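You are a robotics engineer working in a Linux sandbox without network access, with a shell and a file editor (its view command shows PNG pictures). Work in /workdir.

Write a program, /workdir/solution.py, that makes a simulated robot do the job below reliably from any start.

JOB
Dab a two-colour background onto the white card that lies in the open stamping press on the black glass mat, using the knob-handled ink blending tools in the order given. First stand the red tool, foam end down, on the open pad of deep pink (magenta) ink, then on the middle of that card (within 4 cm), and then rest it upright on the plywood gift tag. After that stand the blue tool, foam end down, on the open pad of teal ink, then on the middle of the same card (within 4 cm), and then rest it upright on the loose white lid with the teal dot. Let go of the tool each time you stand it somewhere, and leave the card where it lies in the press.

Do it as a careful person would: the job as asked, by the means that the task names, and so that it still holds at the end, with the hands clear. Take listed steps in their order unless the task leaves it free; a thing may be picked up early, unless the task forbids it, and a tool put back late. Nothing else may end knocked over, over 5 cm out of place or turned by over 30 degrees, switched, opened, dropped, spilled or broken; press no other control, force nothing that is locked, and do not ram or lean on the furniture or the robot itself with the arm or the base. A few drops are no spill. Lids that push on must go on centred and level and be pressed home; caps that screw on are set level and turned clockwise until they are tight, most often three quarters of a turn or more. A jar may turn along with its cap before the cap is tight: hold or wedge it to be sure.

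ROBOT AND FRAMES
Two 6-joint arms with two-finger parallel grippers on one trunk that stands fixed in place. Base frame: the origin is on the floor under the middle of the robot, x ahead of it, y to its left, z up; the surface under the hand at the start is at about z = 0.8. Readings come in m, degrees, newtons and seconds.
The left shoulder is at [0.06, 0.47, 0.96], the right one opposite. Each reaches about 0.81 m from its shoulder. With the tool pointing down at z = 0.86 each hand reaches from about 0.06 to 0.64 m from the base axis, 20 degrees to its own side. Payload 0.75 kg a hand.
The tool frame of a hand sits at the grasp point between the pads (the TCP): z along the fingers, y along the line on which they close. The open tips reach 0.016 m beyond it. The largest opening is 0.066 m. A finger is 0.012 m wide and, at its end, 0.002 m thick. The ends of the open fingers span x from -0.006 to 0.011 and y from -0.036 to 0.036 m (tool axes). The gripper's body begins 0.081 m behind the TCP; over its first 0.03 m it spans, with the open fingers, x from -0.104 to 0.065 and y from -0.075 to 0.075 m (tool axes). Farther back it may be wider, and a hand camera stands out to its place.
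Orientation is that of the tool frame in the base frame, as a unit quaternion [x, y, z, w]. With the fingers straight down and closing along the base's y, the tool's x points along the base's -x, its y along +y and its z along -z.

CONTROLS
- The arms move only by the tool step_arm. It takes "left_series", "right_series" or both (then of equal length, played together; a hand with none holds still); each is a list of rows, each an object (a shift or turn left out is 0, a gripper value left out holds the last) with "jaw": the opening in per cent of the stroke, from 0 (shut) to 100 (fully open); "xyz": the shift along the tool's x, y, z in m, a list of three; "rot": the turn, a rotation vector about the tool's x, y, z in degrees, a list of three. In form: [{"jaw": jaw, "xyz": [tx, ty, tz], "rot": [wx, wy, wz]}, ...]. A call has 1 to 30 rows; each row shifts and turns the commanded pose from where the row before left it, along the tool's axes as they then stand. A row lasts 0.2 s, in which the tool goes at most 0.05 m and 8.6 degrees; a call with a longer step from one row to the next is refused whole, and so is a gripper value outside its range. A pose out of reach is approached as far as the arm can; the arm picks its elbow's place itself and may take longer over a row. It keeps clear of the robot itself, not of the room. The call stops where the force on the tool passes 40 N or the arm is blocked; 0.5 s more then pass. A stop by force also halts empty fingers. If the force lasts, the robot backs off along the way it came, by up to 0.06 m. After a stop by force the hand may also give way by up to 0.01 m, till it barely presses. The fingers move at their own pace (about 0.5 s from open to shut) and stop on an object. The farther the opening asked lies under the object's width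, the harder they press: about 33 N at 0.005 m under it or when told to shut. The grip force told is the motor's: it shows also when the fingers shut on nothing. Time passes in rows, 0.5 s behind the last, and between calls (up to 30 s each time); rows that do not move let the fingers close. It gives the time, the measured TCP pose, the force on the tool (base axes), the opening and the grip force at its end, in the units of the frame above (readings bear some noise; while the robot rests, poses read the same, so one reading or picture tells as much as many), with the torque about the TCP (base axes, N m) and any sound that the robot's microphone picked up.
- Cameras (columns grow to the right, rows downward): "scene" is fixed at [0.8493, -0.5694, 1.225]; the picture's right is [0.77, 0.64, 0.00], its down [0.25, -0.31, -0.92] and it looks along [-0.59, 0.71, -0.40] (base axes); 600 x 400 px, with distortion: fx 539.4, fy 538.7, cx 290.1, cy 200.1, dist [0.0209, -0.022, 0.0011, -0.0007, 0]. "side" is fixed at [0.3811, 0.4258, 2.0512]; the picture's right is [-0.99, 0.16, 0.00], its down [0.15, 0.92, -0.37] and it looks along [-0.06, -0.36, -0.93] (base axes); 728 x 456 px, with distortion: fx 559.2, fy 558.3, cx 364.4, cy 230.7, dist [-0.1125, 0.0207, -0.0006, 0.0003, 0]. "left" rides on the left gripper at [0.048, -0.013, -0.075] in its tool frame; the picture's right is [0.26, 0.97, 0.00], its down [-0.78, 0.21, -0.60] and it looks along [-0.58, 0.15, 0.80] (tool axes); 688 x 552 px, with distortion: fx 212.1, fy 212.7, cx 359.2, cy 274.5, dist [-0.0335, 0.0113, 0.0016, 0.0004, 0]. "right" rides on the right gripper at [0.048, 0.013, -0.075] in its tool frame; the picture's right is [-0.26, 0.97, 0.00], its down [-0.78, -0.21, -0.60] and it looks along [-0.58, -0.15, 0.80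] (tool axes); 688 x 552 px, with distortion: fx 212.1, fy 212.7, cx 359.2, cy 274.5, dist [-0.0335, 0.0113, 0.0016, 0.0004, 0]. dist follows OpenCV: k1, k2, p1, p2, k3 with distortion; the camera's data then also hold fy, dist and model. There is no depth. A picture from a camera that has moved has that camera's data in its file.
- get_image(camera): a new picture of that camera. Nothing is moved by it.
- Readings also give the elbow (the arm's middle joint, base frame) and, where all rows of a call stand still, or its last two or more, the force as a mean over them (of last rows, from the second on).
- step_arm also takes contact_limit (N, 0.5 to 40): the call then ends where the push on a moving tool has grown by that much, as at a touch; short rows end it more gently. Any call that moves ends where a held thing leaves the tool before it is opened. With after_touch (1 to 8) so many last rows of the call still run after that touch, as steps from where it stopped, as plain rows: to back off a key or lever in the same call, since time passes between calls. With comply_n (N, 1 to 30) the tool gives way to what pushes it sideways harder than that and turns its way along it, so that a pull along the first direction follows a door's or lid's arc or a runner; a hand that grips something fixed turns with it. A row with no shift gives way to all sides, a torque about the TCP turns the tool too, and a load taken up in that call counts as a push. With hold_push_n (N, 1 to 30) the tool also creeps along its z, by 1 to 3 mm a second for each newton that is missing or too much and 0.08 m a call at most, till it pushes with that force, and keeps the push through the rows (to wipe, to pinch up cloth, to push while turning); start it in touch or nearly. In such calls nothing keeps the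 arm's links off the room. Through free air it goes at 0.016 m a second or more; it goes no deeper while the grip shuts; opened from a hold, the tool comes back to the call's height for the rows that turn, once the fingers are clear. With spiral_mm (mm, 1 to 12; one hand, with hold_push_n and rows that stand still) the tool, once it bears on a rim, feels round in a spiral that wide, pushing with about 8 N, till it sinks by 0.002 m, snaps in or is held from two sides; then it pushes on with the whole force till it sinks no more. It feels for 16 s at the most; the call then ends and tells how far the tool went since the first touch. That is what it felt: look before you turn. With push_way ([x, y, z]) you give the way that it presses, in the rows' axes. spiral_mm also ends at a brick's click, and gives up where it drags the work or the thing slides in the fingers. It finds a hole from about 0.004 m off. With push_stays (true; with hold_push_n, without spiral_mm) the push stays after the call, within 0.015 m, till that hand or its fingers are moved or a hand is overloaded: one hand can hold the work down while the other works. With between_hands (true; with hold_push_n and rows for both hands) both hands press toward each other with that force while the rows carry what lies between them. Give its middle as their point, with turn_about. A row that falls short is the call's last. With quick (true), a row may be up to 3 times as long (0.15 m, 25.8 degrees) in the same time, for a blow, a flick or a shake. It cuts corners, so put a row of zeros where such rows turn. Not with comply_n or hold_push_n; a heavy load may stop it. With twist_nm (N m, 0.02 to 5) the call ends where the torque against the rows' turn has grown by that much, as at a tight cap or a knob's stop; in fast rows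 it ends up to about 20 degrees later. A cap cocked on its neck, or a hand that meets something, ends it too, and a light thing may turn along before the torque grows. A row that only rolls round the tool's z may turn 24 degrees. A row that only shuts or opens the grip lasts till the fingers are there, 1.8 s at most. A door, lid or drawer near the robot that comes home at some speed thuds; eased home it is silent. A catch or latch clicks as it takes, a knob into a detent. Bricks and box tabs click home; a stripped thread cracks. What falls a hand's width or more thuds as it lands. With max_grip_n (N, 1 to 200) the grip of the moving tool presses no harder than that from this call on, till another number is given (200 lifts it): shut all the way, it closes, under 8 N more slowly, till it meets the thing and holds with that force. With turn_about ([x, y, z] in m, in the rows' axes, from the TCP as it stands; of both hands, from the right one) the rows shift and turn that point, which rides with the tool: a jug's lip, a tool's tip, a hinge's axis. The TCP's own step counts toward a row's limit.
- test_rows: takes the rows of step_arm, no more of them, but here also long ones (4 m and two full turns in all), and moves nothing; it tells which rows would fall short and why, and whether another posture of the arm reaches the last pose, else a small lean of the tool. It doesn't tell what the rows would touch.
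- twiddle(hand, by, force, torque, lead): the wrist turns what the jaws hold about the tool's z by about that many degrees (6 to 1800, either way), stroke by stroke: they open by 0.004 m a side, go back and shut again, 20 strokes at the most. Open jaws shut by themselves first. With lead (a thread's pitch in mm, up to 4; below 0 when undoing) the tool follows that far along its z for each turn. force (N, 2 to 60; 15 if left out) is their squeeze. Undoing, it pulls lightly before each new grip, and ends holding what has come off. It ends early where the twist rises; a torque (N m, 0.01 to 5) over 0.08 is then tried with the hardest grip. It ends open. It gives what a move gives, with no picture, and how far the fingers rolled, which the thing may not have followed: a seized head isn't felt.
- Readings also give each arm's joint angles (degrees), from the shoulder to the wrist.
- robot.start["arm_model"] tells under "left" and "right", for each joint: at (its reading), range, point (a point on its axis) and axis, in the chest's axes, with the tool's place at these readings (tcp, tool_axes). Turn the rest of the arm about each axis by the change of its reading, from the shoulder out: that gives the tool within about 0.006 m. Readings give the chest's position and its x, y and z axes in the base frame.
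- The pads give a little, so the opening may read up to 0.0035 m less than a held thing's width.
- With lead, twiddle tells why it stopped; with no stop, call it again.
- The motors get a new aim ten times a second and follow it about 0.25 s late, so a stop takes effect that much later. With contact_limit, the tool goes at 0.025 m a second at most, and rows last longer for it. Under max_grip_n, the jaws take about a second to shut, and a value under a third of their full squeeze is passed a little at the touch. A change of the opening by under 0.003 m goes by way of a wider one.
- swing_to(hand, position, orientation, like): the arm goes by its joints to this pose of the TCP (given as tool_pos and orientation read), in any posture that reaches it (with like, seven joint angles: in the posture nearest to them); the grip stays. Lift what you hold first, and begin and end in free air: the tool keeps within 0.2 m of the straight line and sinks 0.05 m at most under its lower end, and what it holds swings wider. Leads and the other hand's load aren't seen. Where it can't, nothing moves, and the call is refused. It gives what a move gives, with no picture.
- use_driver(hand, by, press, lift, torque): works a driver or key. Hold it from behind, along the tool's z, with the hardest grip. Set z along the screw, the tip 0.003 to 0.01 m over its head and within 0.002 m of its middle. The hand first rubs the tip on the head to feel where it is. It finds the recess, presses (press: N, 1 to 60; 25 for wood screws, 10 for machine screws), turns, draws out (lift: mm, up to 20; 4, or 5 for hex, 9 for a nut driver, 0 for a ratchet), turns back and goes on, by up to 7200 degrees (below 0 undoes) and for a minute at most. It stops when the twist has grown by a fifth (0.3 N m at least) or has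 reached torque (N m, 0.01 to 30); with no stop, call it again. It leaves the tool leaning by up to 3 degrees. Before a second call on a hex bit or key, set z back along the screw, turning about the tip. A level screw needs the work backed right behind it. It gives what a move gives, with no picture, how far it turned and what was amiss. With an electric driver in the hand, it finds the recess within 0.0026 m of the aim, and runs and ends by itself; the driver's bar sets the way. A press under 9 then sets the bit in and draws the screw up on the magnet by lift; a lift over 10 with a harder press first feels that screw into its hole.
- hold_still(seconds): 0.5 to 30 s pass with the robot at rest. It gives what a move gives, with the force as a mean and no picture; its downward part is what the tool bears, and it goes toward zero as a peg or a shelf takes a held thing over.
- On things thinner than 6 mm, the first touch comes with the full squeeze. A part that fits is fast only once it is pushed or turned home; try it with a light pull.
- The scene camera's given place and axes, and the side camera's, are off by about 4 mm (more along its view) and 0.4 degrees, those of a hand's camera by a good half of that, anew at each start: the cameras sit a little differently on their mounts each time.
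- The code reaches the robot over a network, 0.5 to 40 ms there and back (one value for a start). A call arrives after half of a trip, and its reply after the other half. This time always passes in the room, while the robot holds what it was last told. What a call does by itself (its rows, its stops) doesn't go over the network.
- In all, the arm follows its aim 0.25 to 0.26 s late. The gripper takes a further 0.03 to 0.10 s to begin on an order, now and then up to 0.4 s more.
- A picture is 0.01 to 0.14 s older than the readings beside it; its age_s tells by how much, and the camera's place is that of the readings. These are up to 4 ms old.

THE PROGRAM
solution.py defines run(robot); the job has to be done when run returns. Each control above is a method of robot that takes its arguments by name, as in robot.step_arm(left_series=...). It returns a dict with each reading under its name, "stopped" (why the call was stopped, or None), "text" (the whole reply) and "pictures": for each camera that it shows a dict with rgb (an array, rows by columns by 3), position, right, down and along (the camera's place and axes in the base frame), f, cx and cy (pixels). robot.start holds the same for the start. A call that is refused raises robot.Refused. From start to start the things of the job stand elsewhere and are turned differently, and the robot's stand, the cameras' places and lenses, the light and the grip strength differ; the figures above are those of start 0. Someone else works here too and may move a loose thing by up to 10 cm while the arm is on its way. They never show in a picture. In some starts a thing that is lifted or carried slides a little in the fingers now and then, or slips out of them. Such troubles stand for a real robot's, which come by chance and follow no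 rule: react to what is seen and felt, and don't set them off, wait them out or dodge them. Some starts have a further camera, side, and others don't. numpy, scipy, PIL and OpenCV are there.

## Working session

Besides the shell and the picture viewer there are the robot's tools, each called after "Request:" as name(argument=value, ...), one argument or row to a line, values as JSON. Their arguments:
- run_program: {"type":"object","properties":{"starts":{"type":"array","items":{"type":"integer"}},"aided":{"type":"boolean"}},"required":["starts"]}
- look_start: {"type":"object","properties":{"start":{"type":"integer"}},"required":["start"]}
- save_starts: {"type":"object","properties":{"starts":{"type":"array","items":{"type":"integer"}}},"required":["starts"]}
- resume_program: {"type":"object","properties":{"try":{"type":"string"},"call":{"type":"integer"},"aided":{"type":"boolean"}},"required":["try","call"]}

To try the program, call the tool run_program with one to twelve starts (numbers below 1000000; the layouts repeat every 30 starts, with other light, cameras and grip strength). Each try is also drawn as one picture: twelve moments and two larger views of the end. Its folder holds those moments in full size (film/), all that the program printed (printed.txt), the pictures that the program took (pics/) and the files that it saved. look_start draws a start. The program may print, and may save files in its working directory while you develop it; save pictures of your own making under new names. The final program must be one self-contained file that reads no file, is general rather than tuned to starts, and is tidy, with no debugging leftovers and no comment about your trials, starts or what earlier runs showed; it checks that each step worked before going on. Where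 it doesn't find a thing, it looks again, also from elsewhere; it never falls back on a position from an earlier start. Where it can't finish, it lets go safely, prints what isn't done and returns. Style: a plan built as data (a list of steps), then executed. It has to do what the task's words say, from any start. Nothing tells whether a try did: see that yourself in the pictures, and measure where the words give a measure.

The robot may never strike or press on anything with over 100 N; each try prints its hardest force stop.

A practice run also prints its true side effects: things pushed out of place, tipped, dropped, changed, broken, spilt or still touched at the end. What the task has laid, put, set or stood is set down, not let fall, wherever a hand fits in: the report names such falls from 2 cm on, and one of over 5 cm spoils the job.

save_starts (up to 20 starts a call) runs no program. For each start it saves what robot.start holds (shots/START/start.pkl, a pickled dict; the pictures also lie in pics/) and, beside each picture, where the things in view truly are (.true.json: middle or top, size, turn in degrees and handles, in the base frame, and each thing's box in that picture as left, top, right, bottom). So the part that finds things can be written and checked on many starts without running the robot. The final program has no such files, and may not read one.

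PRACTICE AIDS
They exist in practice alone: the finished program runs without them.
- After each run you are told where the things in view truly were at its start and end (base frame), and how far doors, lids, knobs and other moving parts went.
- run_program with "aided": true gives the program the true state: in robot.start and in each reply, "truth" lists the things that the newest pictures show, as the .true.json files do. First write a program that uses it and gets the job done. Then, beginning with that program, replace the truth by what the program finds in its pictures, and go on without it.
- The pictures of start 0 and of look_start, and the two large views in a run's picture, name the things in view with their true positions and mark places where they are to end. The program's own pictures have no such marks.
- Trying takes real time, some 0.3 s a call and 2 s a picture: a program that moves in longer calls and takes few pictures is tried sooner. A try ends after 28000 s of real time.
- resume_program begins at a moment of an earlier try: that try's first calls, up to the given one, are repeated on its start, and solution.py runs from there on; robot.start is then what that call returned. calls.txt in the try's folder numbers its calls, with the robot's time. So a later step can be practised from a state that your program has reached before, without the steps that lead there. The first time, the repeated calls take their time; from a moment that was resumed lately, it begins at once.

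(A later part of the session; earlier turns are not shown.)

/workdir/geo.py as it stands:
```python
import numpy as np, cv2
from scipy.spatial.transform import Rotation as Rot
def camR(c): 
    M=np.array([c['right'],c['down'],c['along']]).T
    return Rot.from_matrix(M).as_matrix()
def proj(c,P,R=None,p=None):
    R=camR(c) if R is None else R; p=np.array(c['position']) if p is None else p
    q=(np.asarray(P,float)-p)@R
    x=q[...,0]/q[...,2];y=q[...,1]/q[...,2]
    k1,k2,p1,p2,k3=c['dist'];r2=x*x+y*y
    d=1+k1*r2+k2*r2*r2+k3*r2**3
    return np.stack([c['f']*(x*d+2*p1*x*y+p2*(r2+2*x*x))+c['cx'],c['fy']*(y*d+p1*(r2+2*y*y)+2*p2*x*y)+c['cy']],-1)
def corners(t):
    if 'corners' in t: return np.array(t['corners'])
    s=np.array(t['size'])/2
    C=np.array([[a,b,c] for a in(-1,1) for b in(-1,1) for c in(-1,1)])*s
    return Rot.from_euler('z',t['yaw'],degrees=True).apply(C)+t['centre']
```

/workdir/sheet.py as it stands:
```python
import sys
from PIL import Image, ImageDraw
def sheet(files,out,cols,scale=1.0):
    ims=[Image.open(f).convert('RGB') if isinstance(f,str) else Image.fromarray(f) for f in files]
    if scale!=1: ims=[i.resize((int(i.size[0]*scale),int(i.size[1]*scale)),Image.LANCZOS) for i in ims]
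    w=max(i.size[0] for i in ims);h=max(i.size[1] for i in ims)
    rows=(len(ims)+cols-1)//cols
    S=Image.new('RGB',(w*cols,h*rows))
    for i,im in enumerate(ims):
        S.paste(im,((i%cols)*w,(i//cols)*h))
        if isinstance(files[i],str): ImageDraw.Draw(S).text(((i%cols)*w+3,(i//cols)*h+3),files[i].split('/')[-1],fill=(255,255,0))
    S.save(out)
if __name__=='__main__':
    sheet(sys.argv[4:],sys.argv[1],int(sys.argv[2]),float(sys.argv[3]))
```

View /workdir/v/a.png

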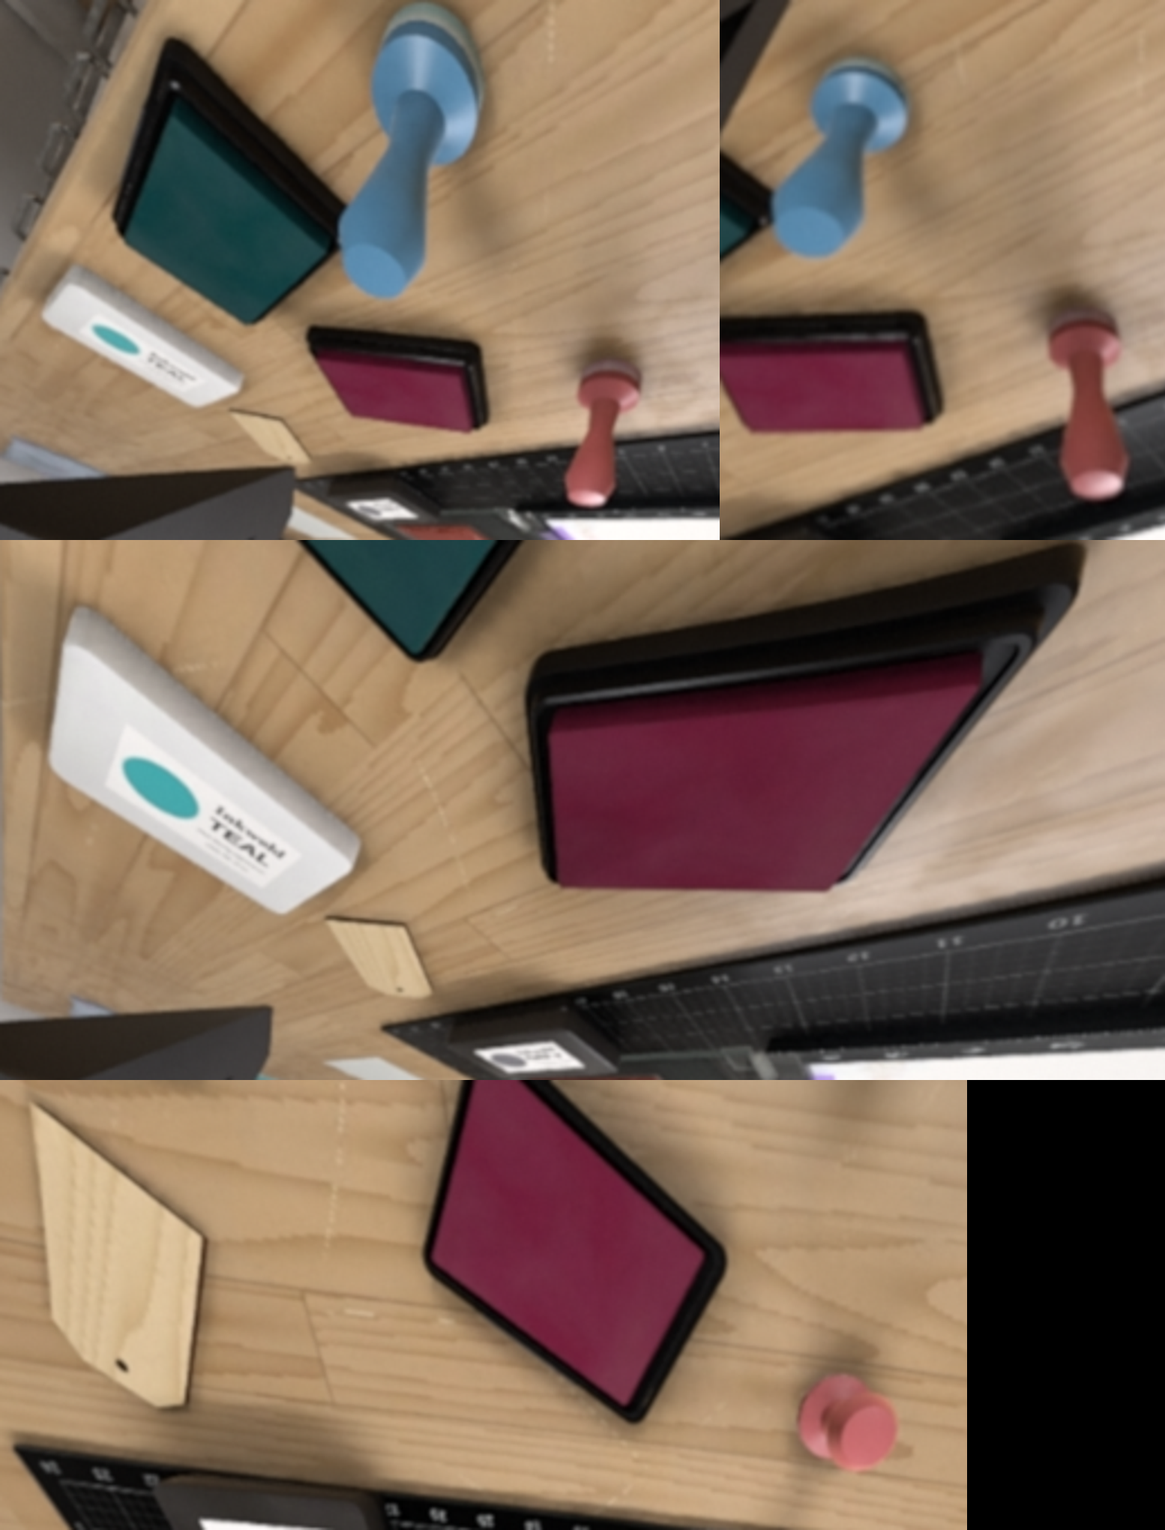

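```bash
cd /workdir; python3 -c "
import cv2,scipy,numpy;print(cv2.__version__,scipy.__version__,numpy.__version__, hasattr(cv2,'SIFT_create'))"; python3 - <<'E'
import pickle,numpy as np,cv2
from geo import *
from sheet import sheet
L=pickle.load(open('runs/003_start0/log.pkl','rb'))
def ortho(c,z=0.8,res=0.0015,x=(0.15,0.95),y=(-0.35,0.45)):
    X,Y=np.meshgrid(np.arange(x[1],x[0],-res),np.arange(y[1],y[0],-res),indexing='ij')
    P=np.stack([X,Y,np.full_like(X,z)],-1)
    q=(P-c['position'])@camR(c)
    u=proj(c,P).astype(np.float32); u[(q[...,2]<0.01)|(np.hypot(q[...,0],q[...,1])>2.3*q[...,2])]=-10
    return cv2.remap(c['rgb'],u[...,0],u[...,1],cv2.INTER_LINEAR)
ims=[]
for r in L[:12]:
    c=list(r['pictures'].values())[0]
    im=ortho(c)
    for t in L[1]['truth']:
        if t['name'] in('pink ink pad','teal ink pad','plywood gift tag','teal ink pad lid','glass craft mat','scrap paper sheet'):
            C=corners(t); 
            uv=np.stack([(0.45-C[:,1])/0.0015,(0.95-C[:,0])/0.0015],1).astype(np.int32)
            cv2.polylines(im,[cv2.convexHull(uv)],True,(0,255,0),1)
    ims.append(im)
sheet(ims,'v/a.png',4,0.8)
E
```

```text
4.12.0 1.16.1 2.3.5 True
```

View /workdir/v/a.png

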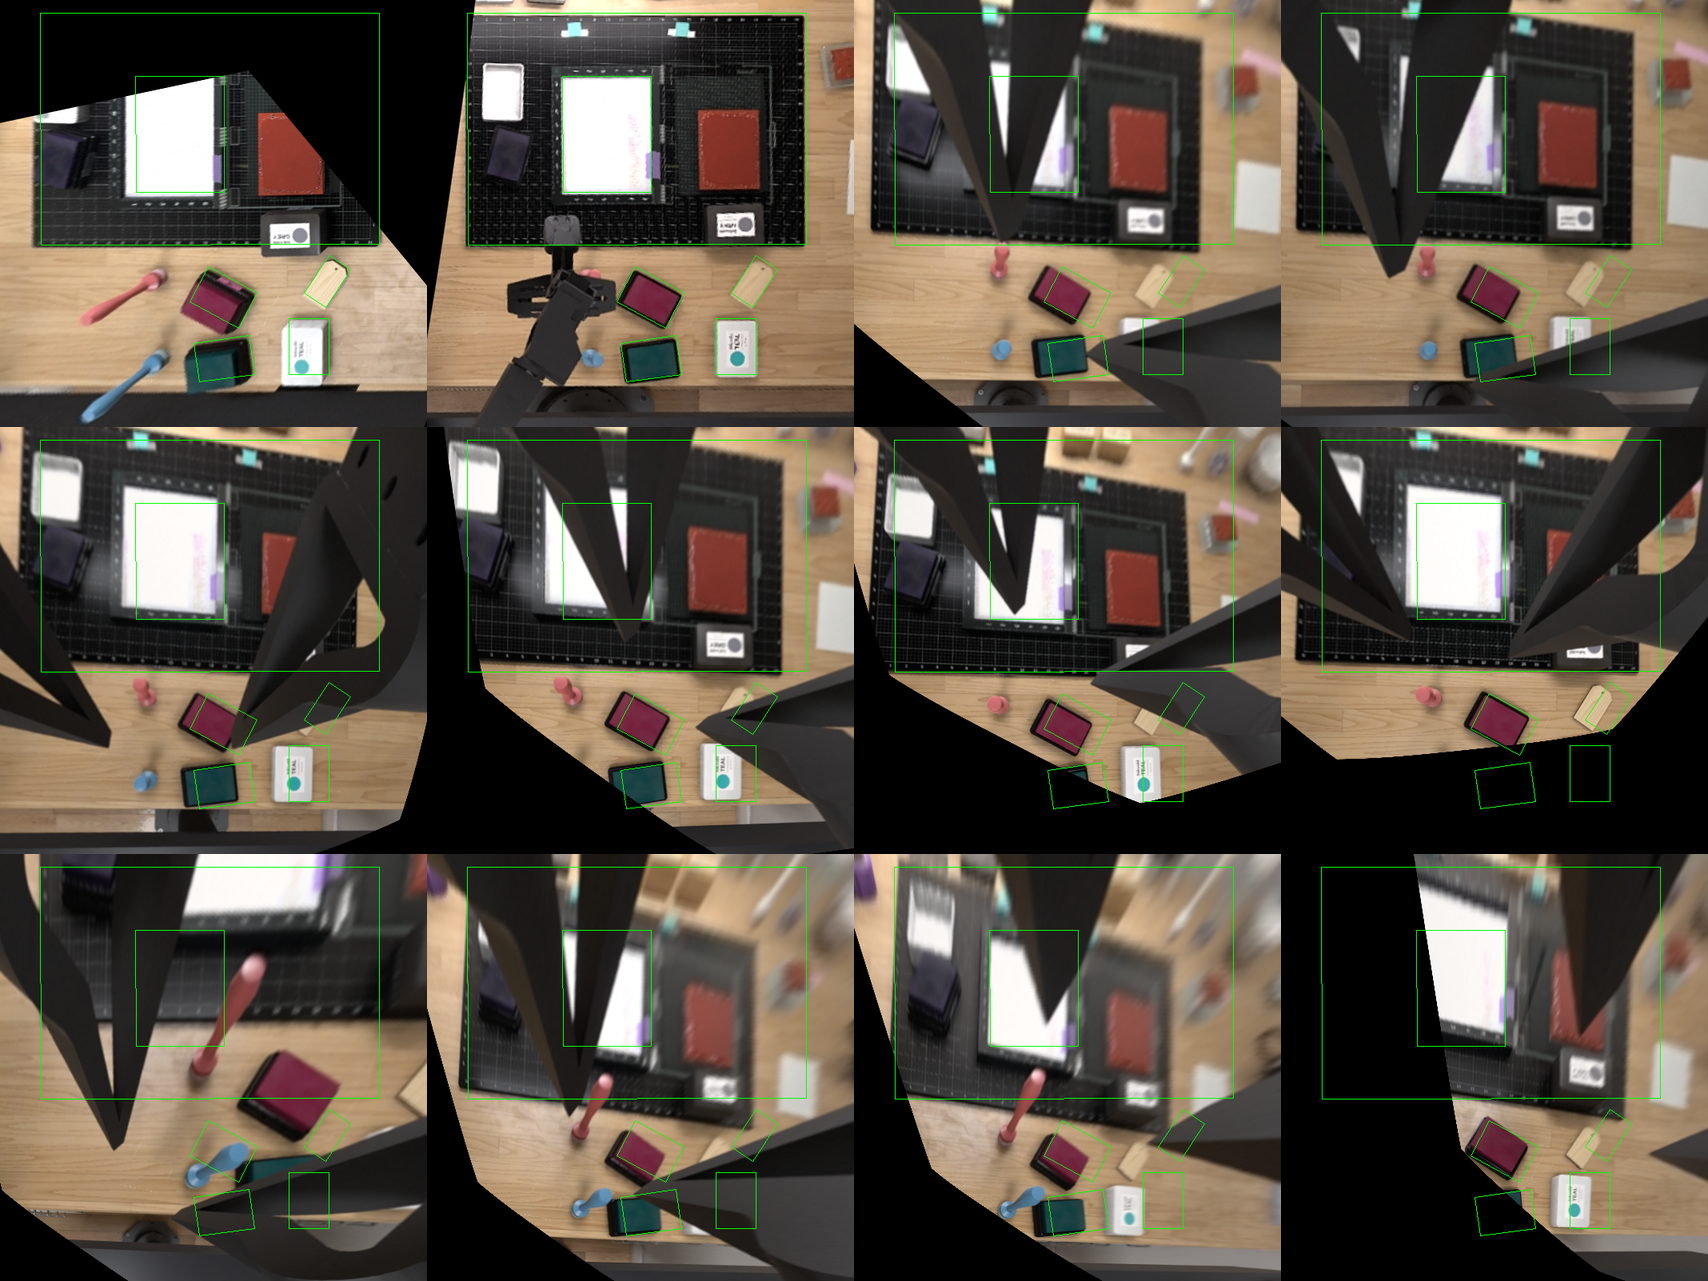

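```bash
cd /workdir; python3 - <<'E'
import pickle,numpy as np,cv2,json,glob
from geo import *
from PIL import Image
L=pickle.load(open('runs/003_start0/log.pkl','rb'))
F=sorted(glob.glob('runs/003_start0/pics/*_left.json'))[1:]
for r,f in zip(L[2:],F):
    c=r['pictures']['left']; j=json.load(open(f))
    print(f[-13:],r['taken'] if not isinstance(r['taken'],dict) else '',c['position'],c['along'],c['age_s'],j['position'],np.abs(np.array(Image.open(f[:-4]+'png').convert('RGB')).astype(int)-c['rgb']).mean(), c['f'],c['cx'],c['cy'])
E
cat runs/003_start0/calls.txt | tr '\n' ';'
```

```text
008_left.json  [0.2598 0.1809 1.153 ] [ 0.476  -0.3624 -0.8013] 0.02 [0.2598, 0.1809, 1.153] 0.0 212.1 359.2 274.5
012_left.json  [0.2757 0.1576 1.1688] [ 0.293  -0.1226 -0.9482] 0.017 [0.2757, 0.1576, 1.1688] 0.0 212.1 359.2 274.5
015_left.json  [0.3285 0.0879 1.1401] [ 0.2794  0.1495 -0.9484] 0.044 [0.3285, 0.0879, 1.1401] 0.0 212.1 359.2 274.5
019_left.json  [0.3603 0.0784 1.0802] [ 0.493  -0.3487 -0.7971] 0.048 [0.3603, 0.0784, 1.0802] 0.0 212.1 359.2 274.5
022_left.json  [0.4329 0.1192 1.0616] [ 0.52   -0.2596 -0.8138] 0.044 [0.4329, 0.1192, 1.0616] 0.0 212.1 359.2 274.5
026_left.json  [0.4278 0.0922 1.0579] [ 0.5778  0.0776 -0.8125] 0.039 [0.4278, 0.0922, 1.0579] 0.0 212.1 359.2 274.5
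029_left.json  [0.245  0.2328 1.0246] [ 0.4965 -0.3346 -0.801 ] 0.03 [0.245, 0.2328, 1.0246] 0.0 212.1 359.2 274.5
033_left.json  [0.2286 0.2521 0.9906] [ 0.6681 -0.5494 -0.5018] 0.036 [0.2286, 0.2521, 0.9906] 0.0 212.1 359.2 274.5
036_left.json  [0.223  0.2579 0.9666] [ 0.7481 -0.6419 -0.1684] 0.024 [0.223, 0.2579, 0.9666] 0.0 212.1 359.2 274.5
040_left.json  [0.2742 0.0919 0.94  ] [ 0.6459 -0.7479 -0.1529] 0.019 [0.2742, 0.0919, 0.94] 0.0 212.1 359.2 274.5
043_left.json  [0.5106 0.1114 0.9416] [ 0.8639 -0.4786 -0.1571] 0.021 [0.5106, 0.1114, 0.9416] 0.0 212.1 359.2 274.5
047_left.json  [0.4673 0.1459 0.9013] [ 0.8735 -0.4816  0.0715] 0.034 [0.4673, 0.1459, 0.9013] 0.0 212.1 359.2 274.5
050_left.json  [ 0.2566 -0.105   0.9149] [ 0.4914 -0.8656  0.0968] 0.018 [0.2566, -0.105, 0.9149] 0.0 212.1 359.2 274.5
054_left.json  [0.2068 0.0115 0.9239] [ 0.4844 -0.8556 -0.182 ] 0.038 [0.2068, 0.0115, 0.9239] 0.0 212.1 359.2 274.5
1 2.9 s step_arm;2 3.6 s step_arm;3 4.3 s step_arm;4 4.3 s get_image;5 4.3 s get_image;6 6.4 s step_arm;7 7.4 s hold_still;8 7.5 s get_image;9 8.7 s step_arm;10 9.7 s hold_still;11 9.7 s get_image;12 11.8 s step_arm;13 12.8 s hold_still;14 12.8 s get_image;15 15.0 s step_arm;16 16.0 s hold_still;17 16.0 s get_image;18 17.4 s step_arm;19 18.4 s hold_still;20 18.4 s get_image;21 20.1 s step_arm;22 21.1 s hold_still;23 21.1 s get_image;24 23.1 s step_arm;25 24.1 s hold_still;26 24.1 s get_image;27 25.5 s step_arm;28 26.5 s hold_still;29 26.5 s get_image;30 27.6 s step_arm;31 28.6 s hold_still;32 28.6 s get_image;33 30.3 s step_arm;34 31.4 s hold_still;35 31.4 s get_image;36 33.8 s step_arm;37 34.8 s hold_still;38 34.8 s get_image;39 36.3 s step_arm;40 37.3 s hold_still;41 37.3 s get_image;42 41.0 s step_arm;43 42.0 s hold_still;44 42.0 s get_image;45 43.3 s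 step_arm;46 44.3 s hold_still;47 44.3 s get_image;
```

```bash
cd /workdir; python3 - <<'E'
import pickle,numpy as np,cv2,json,glob
from geo import *
from sheet import sheet
L=pickle.load(open('runs/003_start0/log.pkl','rb'))
ims=[]
for r in [L[2],L[8],L[9],L[11]]:
    c=r['pictures']['left']; im=c['rgb'].copy()
    for t in L[1]['truth']:
        if t['name'] in('pink ink pad','teal ink pad','plywood gift tag','teal ink pad lid','scrap paper sheet','ink blending tool'):
            C=corners(t)
            if (((C-c['position'])@camR(c))[:,2]>0.03).all():
                cv2.polylines(im,[cv2.convexHull(proj(c,C).astype(np.int32))],True,(0,255,0),1)
    ims.append(im)
sheet(ims,'v/a.png',2,1)
E
```

```text
(no output)
```

View /workdir/v/a.png

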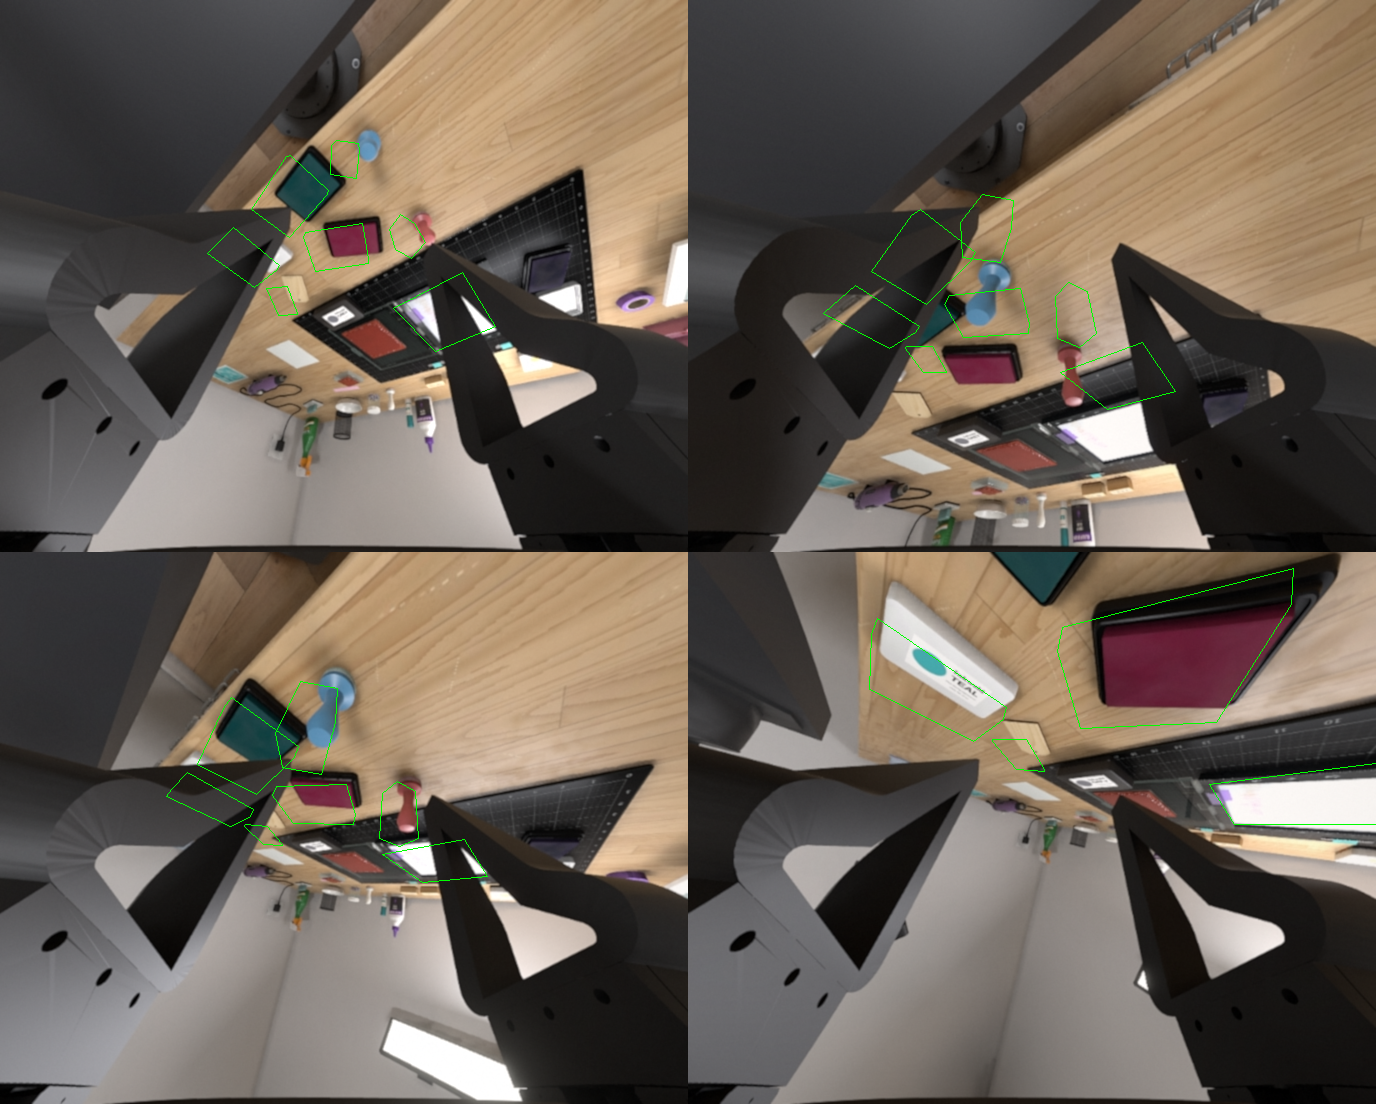

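```bash
cd /workdir; cat > loc.py <<'E'
"""dev: localise a hand picture against a reference ortho (table plane + mat) via SIFT on rectified views"""
import pickle,numpy as np,cv2
from geo import *
from scipy.optimize import least_squares
sift=cv2.SIFT_create(contrastThreshold=0.01,edgeThreshold=15)
def rays(c,uv):
    K=np.array([[c['f'],0,c['cx']],[0,c['fy'],c['cy']],[0,0,1]])
    n=cv2.undistortPointsIter(np.asarray(uv,float).reshape(-1,1,2),K,np.array(c['dist'],float),None,None,(3,30,1e-9)).reshape(-1,2)
    return np.c_[n,np.ones(len(n))]
def ortho(c,R,p,res,z=0.8,x=(0.2,1.0),y=(-0.6,0.6),maxd=None):
    X,Y=np.meshgrid(np.arange(x[1],x[0],-res),np.arange(y[1],y[0],-res),indexing='ij')
    P=np.stack([X,Y,np.full_like(X,z)],-1)
    q=(P-p)@R
    u=proj(c,P,R,p).astype(np.float32); bad=(q[...,2]<0.01)|(np.hypot(q[...,0],q[...,1])>2.3*q[...,2])
    h,w=c['rgb'].shape[:2]
    bad|=(u[...,0]<0)|(u[...,1]<0)|(u[...,0]>w-1)|(u[...,1]>h-1)
    u[bad]=-10
    return cv2.remap(c['rgb'],u[...,0],u[...,1],cv2.INTER_CUBIC),u,P,~bad
E
python3 - <<'E'
import pickle,numpy as np,cv2
from loc import *
L=pickle.load(open('runs/003_start0/log.pkl','rb'))
T={t['name']:t for t in L[1]['truth']}
mat=corners(T['glass craft mat']); mat=mat[mat[:,2]>0.803]; print(mat)
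# hand-picked correspondences
def pnp(c,P,uv):
    R0=camR(c);p0=np.array(c['position'])
    f=lambda x:(proj(c,P,Rot.from_rotvec(x[:3]).as_matrix()@R0,p0+x[3:])-uv).ravel()
    s=least_squares(f,np.zeros(6)); print(np.round(np.degrees(s.x[:3]),1),np.round(s.x[3:]*1000),np.round(s.fun,1))
nr=mat[np.argmin(mat[:,0]+mat[:,1])];nl=mat[np.argmin(mat[:,0]-mat[:,1])];fr=mat[np.argmax(mat[:,0]-mat[:,1])]
pink=[.392,.031,.818];red=[.433,.147,.871];blue=[.284,.142,.871];tag=[.422,-.164,.803];teal=[.277,.029,.818]
pnp(L[2]['pictures']['left'],np.array([nr,nl,fr,pink,teal,tag,blue]),np.array([[293,319],[582,169],[382,381],[353,237],[309,184],[295,289],[369,146]]))
pnp(L[8]['pictures']['left'],np.array([nr,fr,pink,red,blue,tag]),np.array([[912,433],[1033,487],[980,367],[1074,398],[980,313],[911,404]])-[688,0])
pnp(L[9]['pictures']['left'],np.array([nl,pink,red,blue,teal]),np.array([[653,766],[325,793],[408,827],[320,735],[259,728]])-[0,552])
E
```

```text
[[ 0.491   0.3735  0.8045]
 [ 0.925   0.3735  0.8045]
 [ 0.491  -0.2615  0.8045]
 [ 0.925  -0.2615  0.8045]]
[-4.6  0.4  1.2] [ -5. -10.   4.] [-2.4 -1.2  0.2 -2.8 -2.4  1.6  1.1  1.2 -0.1  2.1  1.3 -2.4  0.4  1.2]
[2.3 3.9 1.9] [-27.  15. -30.] [-1.8 -0.2 -2.4 -0.3  2.2  1.5  1.  -1.  -1.9 -0.3  2.9  0.6]
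[-5.9 -0.8  3.4] [-8. -8.  4.] [ 0.7  1.1 -0.2 -2.6 -2.2 -1.5  1.9 -1.6 -1.5  4.5]
```

```bash
cd /workdir; cat > solution.py <<'E'
import numpy as np, pickle
from scipy.spatial.transform import Rotation as Rot

def frame(az, pitch, roll=0):
    return Rot.from_euler('z', az, degrees=True) * Rot.from_euler('y', 180 - pitch, degrees=True) * Rot.from_euler('z', roll, degrees=True)

def run(robot):
    log = []
    st = robot.start
    cmd = {h: (np.array(st[h + '_tool_pos']), Rot.from_quat(st[h + '_orientation'])) for h in ('left', 'right')}
    def show(tag, r, h):
        p = np.array(r[h + '_tool_pos']); R = Rot.from_quat(r[h + '_orientation'])
        print(tag, 't', r['t'], 'err mm', np.round((p - cmd[h][0]) * 1000, 1), 'rot', np.round((R * cmd[h][1].inv()).as_rotvec(degrees=True), 1), 'F', r[h + '_contact_force'], r[h + '_joint angles'], r['stopped'])
    def go(h, p, R, jaw=None):
        p0, R0 = cmd[h]; p = np.array(p, float)
        w = (R0.inv() * R).as_rotvec(degrees=True)
        n = int(max(1, np.ceil(np.linalg.norm(p - p0) / 0.035), np.ceil(np.linalg.norm(w) / 7)))
        rows = []; Rc = R0
        for i in range(n):
            row = dict(xyz=Rc.inv().apply((p - p0) / n).tolist(), rot=(w / n).tolist())
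            if jaw is not None: row['jaw'] = jaw
            rows.append(row); Rc = Rc * Rot.from_rotvec(w / n, degrees=True)
        r = robot.step_arm(**{h + '_series': rows})
        cmd[h] = (p, R)
        show('go', r, h)
        return r
    def snap(c, r0):
        r = robot.get_image(camera=c)
        r['reading'] = r0
        log.append(r)
        return r
    r = go('right', [0.30, -0.45, 1.08], frame(0, 0))
    def az(p): return np.degrees(np.arctan2(p[1] - 0.47, p[0] - 0.06))
    go('left', [0.475, 0.1, 0.98], frame(-9, 0))
    for p, a, pitch in [([0.29, 0.205, 0.95], None, 0), ([0.29, 0.205, 0.95], None, 0), ([0.29, 0.205, 0.95], None, 8), ([0.29, 0.205, 0.95], None, 16), ([0.29, 0.205, 0.95], None, 0), ([0.29, 0.205, 0.95], None, -10), ([0.29, 0.205, 1.0], None, 0)]:
        r = go('left', p, frame(az(p) if a is None else a, pitch))
        snap('left', r)
        r = robot.hold_still(seconds=0.5); show('hold', r, 'left')
        snap('left', r); snap('scene', r)
    pickle.dump(log, open('log.pkl', 'wb'))
E
```

```text
(no output)
```

Request:
run_program(
  starts=[0],
  aided=true,
)

```text
start 0: the program ran to its end; ended at 19 s after 37 calls; force stops 0; side effects: none; picture: runs/004_start0/film.png
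truly, at the start (base frame, m): ink blending tool middle [0.433, 0.147, 0.835], turned 112.0 degrees; pink ink pad middle [0.392, 0.031, 0.809], turned -28.0 degrees; card panel middle [0.667, 0.134, 0.81], its own corners [[0.596, 0.187, 0.81], [0.598, 0.078, 0.81], [0.739, 0.081, 0.81], [0.737, 0.19, 0.81]], 100% lying open; plywood gift tag middle [0.422, -0.164, 0.801], turned 147.0 degrees; ink blending tool middle [0.284, 0.142, 0.835], turned 135.0 degrees; teal ink pad middle [0.277, 0.029, 0.809], turned -172.0 degrees; teal ink pad lid middle [0.3, -0.13, 0.806], turned -90.0 degrees; grey ink pad lid middle [0.529, -0.122, 0.82], turned 2.0 degrees; grey ink pad middle [0.529, -0.122, 0.814], turned 2.0 degrees; lilac ink pad middle [0.659, 0.296, 0.814], turned -105.0 degrees; masking tape strip middle [0.642, 0.026, 0.813], turned -90.0 degrees; background stamp middle [0.67, -0.113, 0.817], turned -89.0 degrees; stamping press lid middle [0.699, -0.096, 0.812], turned to 181.0 degrees (shut 0.0, open 181.0); foam pad middle [0.699, -0.105, 0.807], its own corners [[0.586, -0.027, 0.807], [0.594, -0.193, 0.806], [0.812, -0.182, 0.807], [0.804, -0.017, 0.807]], 100% lying open; stamping press middle [0.698, 0.11, 0.812], turned -90.0 degrees; scrap paper sheet middle [0.698, 0.112, 0.809], its own corners [[0.589, 0.194, 0.809], [0.59, 0.029, 0.809], [0.807, 0.03, 0.809], [0.806, 0.196, 0.809]], 100% lying open
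truly, at the end (base frame, m): ink blending tool middle [0.433, 0.147, 0.835], turned 112.0 degrees; pink ink pad middle [0.392, 0.031, 0.809], turned -28.0 degrees; card panel middle [0.667, 0.134, 0.81], its own corners [[0.596, 0.187, 0.81], [0.598, 0.078, 0.81], [0.739, 0.081, 0.81], [0.737, 0.19, 0.81]], 100% lying open; plywood gift tag middle [0.422, -0.164, 0.801], turned 147.0 degrees; ink blending tool middle [0.284, 0.142, 0.835], turned 135.0 degrees; teal ink pad middle [0.277, 0.029, 0.809], turned -172.0 degrees; teal ink pad lid middle [0.3, -0.13, 0.806], turned -90.0 degrees; cleaning cloth middle [0.405, -0.724, 0.803], its own corners [[0.296, -0.627, 0.803], [0.305, -0.822, 0.803], [0.502, -0.814, 0.806], [0.493, -0.62, 0.803]], 100% lying open; spare card panel middle [0.62, -0.4, 0.8], its own corners [[0.553, -0.342, 0.8], [0.547, -0.45, 0.8], [0.687, -0.458, 0.8], [0.693, -0.35, 0.8]], 100% lying open; lilac ink pad middle [0.659, 0.296, 0.814], turned -105.0 degrees; masking tape strip middle [0.642, 0.026, 0.813], turned -90.0 degrees; grey ink pad lid middle [0.529, -0.122, 0.82], turned 2.0 degrees; grey ink pad middle [0.529, -0.122, 0.814], turned 2.0 degrees
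truly, parts that move: stamping press lid turns from 0 (shut) to 181 (open) degrees: 181 at the start, 181 to 181 on the way, 181 at the end
go t 2.9 err mm [ 1.6 -0.6 -4.8] rot [0.8 0.7 0.1] F [9.0, 2.5, -0.1] [3.9, -21.6, 0.0, 108.9, 0.8, 93.4, 3.8] None
go t 4.6 err mm [0.6 3.  1.2] rot [0.4 0.2 0.3] F [-20.2, 19.4, -8.0] [41.5, 47.8, 0.0, 29.9, -0.1, 102.6, 32.8] None
go t 6.5 err mm [ 3.  -0.2 -4.3] rot [1.  0.3 0.6] F [10.4, -10.9, 0.7] [48.9, 3.5, 0.0, 108.1, -0.4, 69.5, 0.6] None
hold t 7.5 err mm [ 2.2  0.4 -4.7] rot [1.  0.3 0.5] F [11.4, -11.7, 1.4] [49.0, 3.3, 0.0, 108.4, -0.4, 69.3, 0.5] None
go t 8.3 err mm [ 2.   0.5 -4.7] rot [1.  0.3 0.5] F [10.6, -11.4, 0.2] [49.0, 3.3, 0.0, 108.4, -0.4, 69.3, 0.5] None
hold t 9.3 err mm [ 1.9  0.6 -4.7] rot [1.  0.3 0.4] F [10.9, -10.4, 0.3] [49.0, 3.3, 0.0, 108.5, -0.4, 69.3, 0.5] None
go t 10.3 err mm [ 1.8  0.5 -4.4] rot [1.  0.5 0. ] F [10.5, -10.9, 0.0] [48.9, -1.5, 0.0, 114.5, -0.2, 60.1, -0.1] None
hold t 11.4 err mm [ 1.6  0.5 -4. ] rot [0.7 0.4 0. ] F [9.8, -10.6, 0.6] [48.9, -1.7, 0.0, 114.8, -0.2, 59.7, -0.1] None
go t 12.3 err mm [ 1.5  0.  -3.7] rot [0.9 0.3 0.2] F [9.1, -10.7, 0.0] [49.0, -6.1, 0.0, 120.8, -0.5, 50.2, 0.4] None
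hold t 13.3 err mm [ 1.4  0.2 -3.8] rot [0.8 0.2 0.2] F [9.6, -10.5, 1.3] [49.1, -6.2, 0.0, 121.0, -0.5, 50.1, 0.4] None
go t 14.5 err mm [-1.2  1.5  1.5] rot [-0.3 -0.9  0.3] F [-9.0, 9.5, -3.8] [49.3, 1.3, 0.0, 109.7, -0.5, 68.3, 0.7] None
hold t 15.5 err mm [-1.   1.3  1.8] rot [-0.2 -0.8  0.3] F [-8.7, 9.5, -4.1] [49.3, 1.4, 0.0, 109.5, -0.5, 68.5, 0.7] None
go t 16.5 err mm [-1.2  0.7  1.2] rot [-0.3 -0.8  0.2] F [-10.5, 9.3, -2.6] [49.3, 7.8, 0.0, 101.9, -0.3, 79.8, 0.5] None
hold t 17.5 err mm [-0.9  0.5  1.3] rot [-0.2 -0.6  0.2] F [-9.9, 9.9, -3.9] [49.3, 7.9, 0.0, 101.7, -0.3, 80.0, 0.5] None
go t 18.4 err mm [ 1.4 -0.7 -6.7] rot [1.1 0.4 0.3] F [9.2, -9.6, 2.2] [49.2, 0.8, 0.0, 101.9, -0.4, 78.5, 0.4] None
hold t 19.5 err mm [ 1.4 -0.2 -6.2] rot [1.1 0.2 0.3] F [9.3, -10.8, 2.4] [49.2, 0.7, 0.0, 102.0, -0.5, 78.4, 0.4] None
```

```bash
cd /workdir; python3 - <<'E'
import pickle,numpy as np,cv2,json,glob
from geo import *
from sheet import sheet
L=pickle.load(open('runs/004_start0/log.pkl','rb'))
L3=pickle.load(open('runs/003_start0/log.pkl','rb'))
ims=[]
for i in [0,1,4,7,10,13,16,19]:
    r=L[i]
    c=r['pictures']['left']; im=c['rgb'].copy()
    for t in L3[1]['truth']:
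        if t['name'] in('pink ink pad','teal ink pad','plywood gift tag','teal ink pad lid','scrap paper sheet','ink blending tool'):
            C=corners(t)
            if (((C-c['position'])@camR(c))[:,2]>0.03).all():
                cv2.polylines(im,[cv2.convexHull(proj(c,C).astype(np.int32))],True,(0,255,0),1)
    ims.append(im[100:500,150:550])
sheet(ims,'v/a.png',4,1)
E
```

```text
(no output)
```

View /workdir/v/a.png

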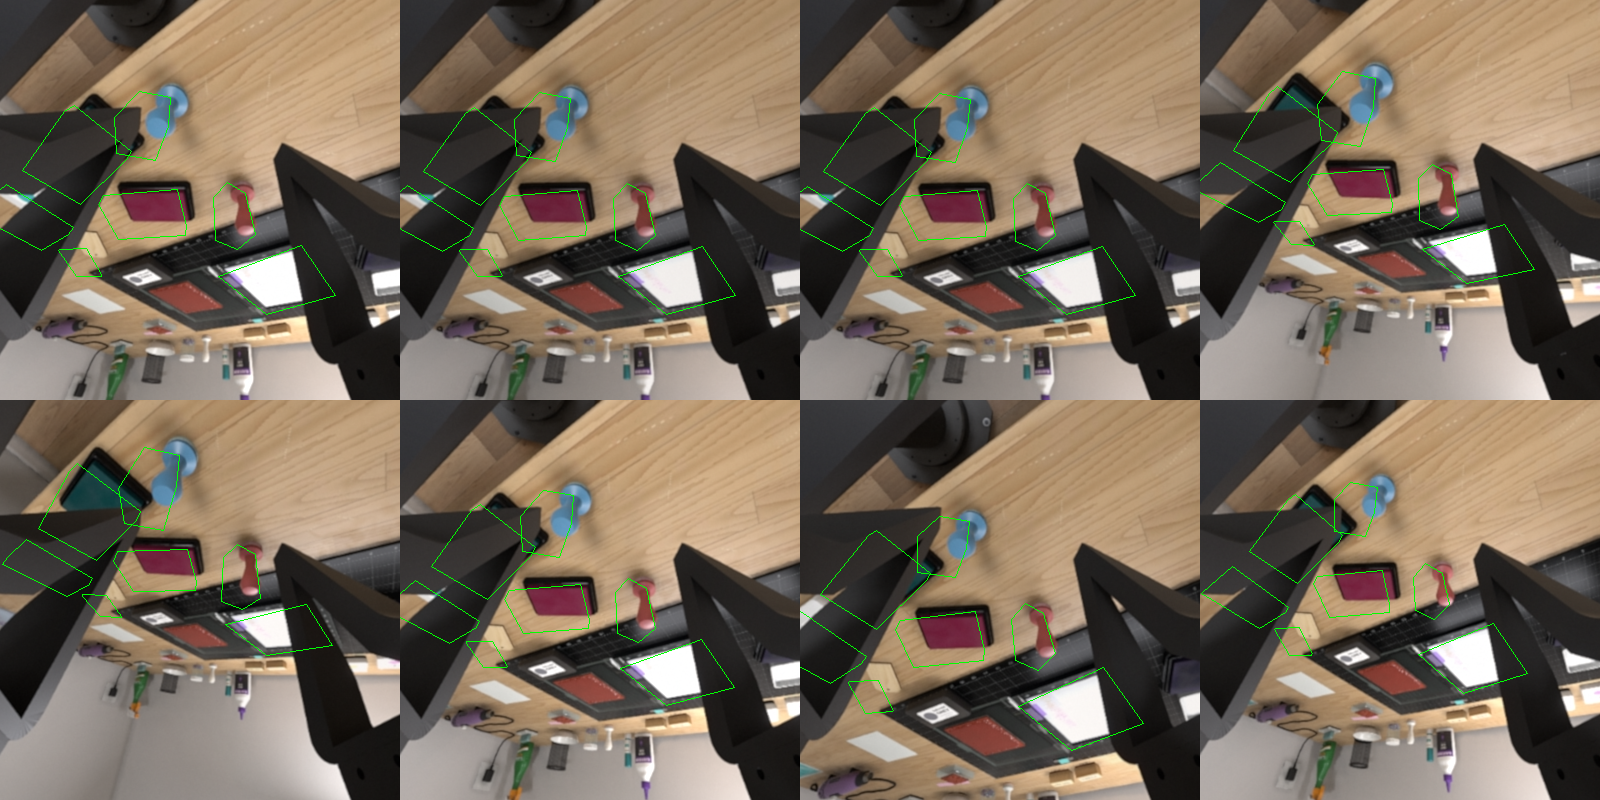

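```bash
cd /workdir; cat > solution.py <<'E'
import numpy as np, pickle
def run(robot):
    log=[]
    for i in range(4):
        r = robot.hold_still(seconds=0.5) if i else robot.start
        print(r['t'], r['left_tool_pos'], r['left_joint angles'], r['left_contact_force'])
        for c in ('left','scene'):
            log.append(robot.get_image(camera=c))
    pickle.dump(log, open('log.pkl', 'wb'))
E
```

```text
(no output)
```

Request:
resume_program(
  try="003_start0",
  call=25,
  aided=true,
)

```text
start 0: the program ran to its end; ended at 27 s after 11 calls; force stops 0; side effects: none; picture: runs/005_start0/film.png
truly, at the start (base frame, m): ink blending tool middle [0.433, 0.147, 0.835], turned 112.0 degrees; pink ink pad middle [0.392, 0.031, 0.809], turned -28.0 degrees; card panel middle [0.667, 0.134, 0.81], its own corners [[0.596, 0.187, 0.81], [0.598, 0.078, 0.81], [0.739, 0.081, 0.81], [0.737, 0.19, 0.81]], 100% lying open; plywood gift tag middle [0.422, -0.164, 0.801], turned 147.0 degrees; ink blending tool middle [0.284, 0.142, 0.835], turned 135.0 degrees; teal ink pad middle [0.277, 0.029, 0.809], turned -172.0 degrees; teal ink pad lid middle [0.3, -0.13, 0.806], turned -90.0 degrees; grey ink pad lid middle [0.529, -0.122, 0.82], turned 2.0 degrees; grey ink pad middle [0.529, -0.122, 0.814], turned 2.0 degrees; lilac ink pad middle [0.659, 0.296, 0.814], turned -105.0 degrees; masking tape strip middle [0.642, 0.026, 0.813], turned -90.0 degrees; background stamp middle [0.67, -0.113, 0.817], turned -89.0 degrees; stamping press lid middle [0.699, -0.096, 0.812], turned to 181.0 degrees (shut 0.0, open 181.0); foam pad middle [0.699, -0.105, 0.807], its own corners [[0.586, -0.027, 0.807], [0.594, -0.193, 0.806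], [0.812, -0.182, 0.807], [0.804, -0.017, 0.807]], 100% lying open; stamping press middle [0.698, 0.11, 0.812], turned -90.0 degrees; scrap paper sheet middle [0.698, 0.112, 0.809], its own corners [[0.589, 0.194, 0.809], [0.59, 0.029, 0.809], [0.807, 0.03, 0.809], [0.806, 0.196, 0.809]], 100% lying open
truly, at the end (base frame, m): ink blending tool middle [0.433, 0.147, 0.835], turned 112.0 degrees; pink ink pad middle [0.392, 0.031, 0.809], turned -28.0 degrees; card panel middle [0.667, 0.134, 0.81], its own corners [[0.596, 0.187, 0.81], [0.598, 0.078, 0.81], [0.739, 0.081, 0.81], [0.737, 0.19, 0.81]], 100% lying open; plywood gift tag middle [0.422, -0.164, 0.801], turned 147.0 degrees; ink blending tool middle [0.284, 0.142, 0.835], turned 135.0 degrees; teal ink pad middle [0.277, 0.029, 0.809], turned -172.0 degrees; teal ink pad lid middle [0.3, -0.13, 0.806], turned -90.0 degrees; cleaning cloth middle [0.405, -0.724, 0.803], its own corners [[0.296, -0.627, 0.803], [0.305, -0.822, 0.803], [0.502, -0.814, 0.806], [0.493, -0.62, 0.803]], 100% lying open; lilac ink pad middle [0.659, 0.296, 0.814], turned -105.0 degrees; masking tape strip middle [0.642, 0.026, 0.813], turned -90.0 degrees; grey ink pad lid middle [0.529, -0.122, 0.82], turned 2.0 degrees; grey ink pad middle [0.529, -0.122, 0.814], turned 2.0 degrees; spare card panel middle [0.62, -0.4, 0.8], its own corners [[0.553, -0.342, 0.8], [0.547, -0.45, 0.8], [0.687, -0.458, 0.8], [0.693, -0.35, 0.8]], 100% lying open; stamping press middle [0.698, 0.11, 0.812], turned -90.0 degrees; scrap paper sheet middle [0.698, 0.112, 0.809], its own corners [[0.589, 0.194, 0.809], [0.59, 0.029, 0.809], [0.807, 0.03, 0.809], [0.806, 0.196, 0.809]], 100% lying open
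truly, parts that move: stamping press lid turns from 0 (shut) to 181 (open) degrees: 181 at the start, 181 to 181 on the way, 181 at the end
24.1 [0.2863, 0.2056, 0.9493] [49.6, 1.7, 0.0, 109.6, -0.3, 68.8, 0.6] [-8.3, 10.5, -3.2]
25.2 [0.2862, 0.2057, 0.949] [49.6, 1.8, 0.0, 109.6, -0.3, 68.8, 0.6] [-7.2, 10.2, -3.6]
26.2 [0.2875, 0.204, 0.9511] [49.6, 1.8, 0.0, 109.2, -0.3, 68.8, 0.6] [-8.6, 9.8, -3.2]
27.2 [0.2876, 0.2038, 0.9513] [49.7, 1.8, 0.0, 109.1, -0.3, 68.8, 0.6] [-7.2, 9.1, -2.9]
```

```bash
cd /workdir; ls runs/005_start0/pics; python3 - <<'E'
import pickle,numpy as np,cv2,json,glob
from geo import *
from sheet import sheet
L=pickle.load(open('runs/005_start0/log.pkl','rb'))
L4=pickle.load(open('runs/004_start0/log.pkl','rb'))
ims=[L[i]['pictures']['left']['rgb'][100:500,100:600] for i in (0,2,6)]+[L[i]['pictures']['scene']['rgb'][:,:500] for i in (1,7)]+[L4[2]['pictures']['scene']['rgb'][:,:500]]
sheet(ims,'v/a.png',3,1)
E
```

```text
031_left.json
031_left.png
032_scene.json
032_scene.png
034_left.json
034_left.png
035_scene.json
035_scene.png
037_left.json
037_left.png
038_scene.json
038_scene.png
040_left.json
040_left.png
041_scene.json
041_scene.png
```

View /workdir/v/a.png

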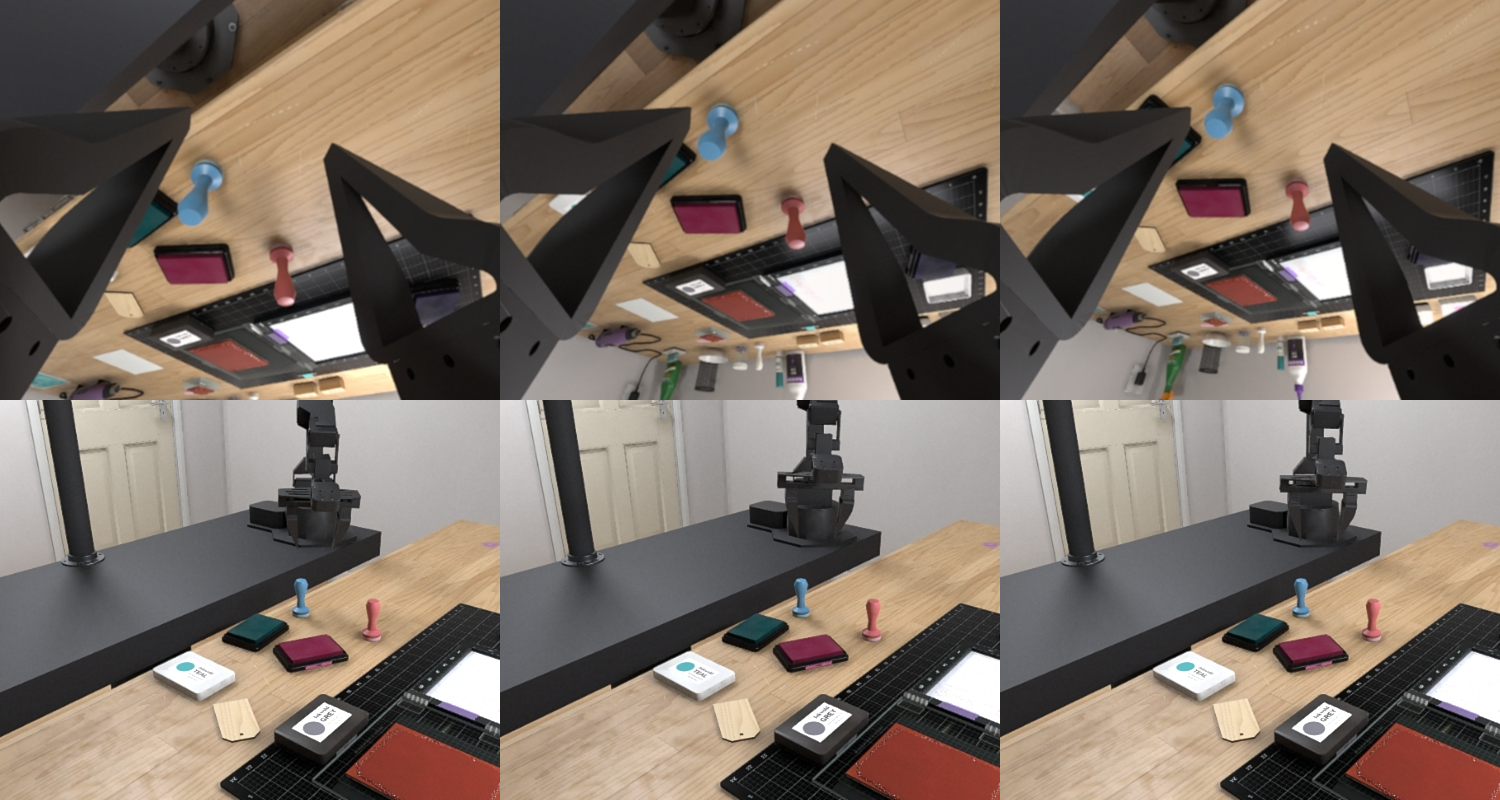

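```bash
cd /workdir; cat > solution.py <<'E'
import numpy as np, pickle, time
def run(robot):
    log=[]
    r=robot.start
    print(r['t'], r['left_tool_pos'], r['left_joint angles'], r['left_contact_force'])
    for i in range(12):
        log.append(robot.get_image(camera='left'))
        c=log[-1]['pictures']['left']; print(c['position'],c['along'])
        time.sleep(0.15)
    r = robot.hold_still(seconds=0.5)
    print(r['t'], r['left_tool_pos'], r['left_joint angles'], r['left_contact_force'])
    pickle.dump(log, open('log.pkl', 'wb'))
E
```

```text
(no output)
```

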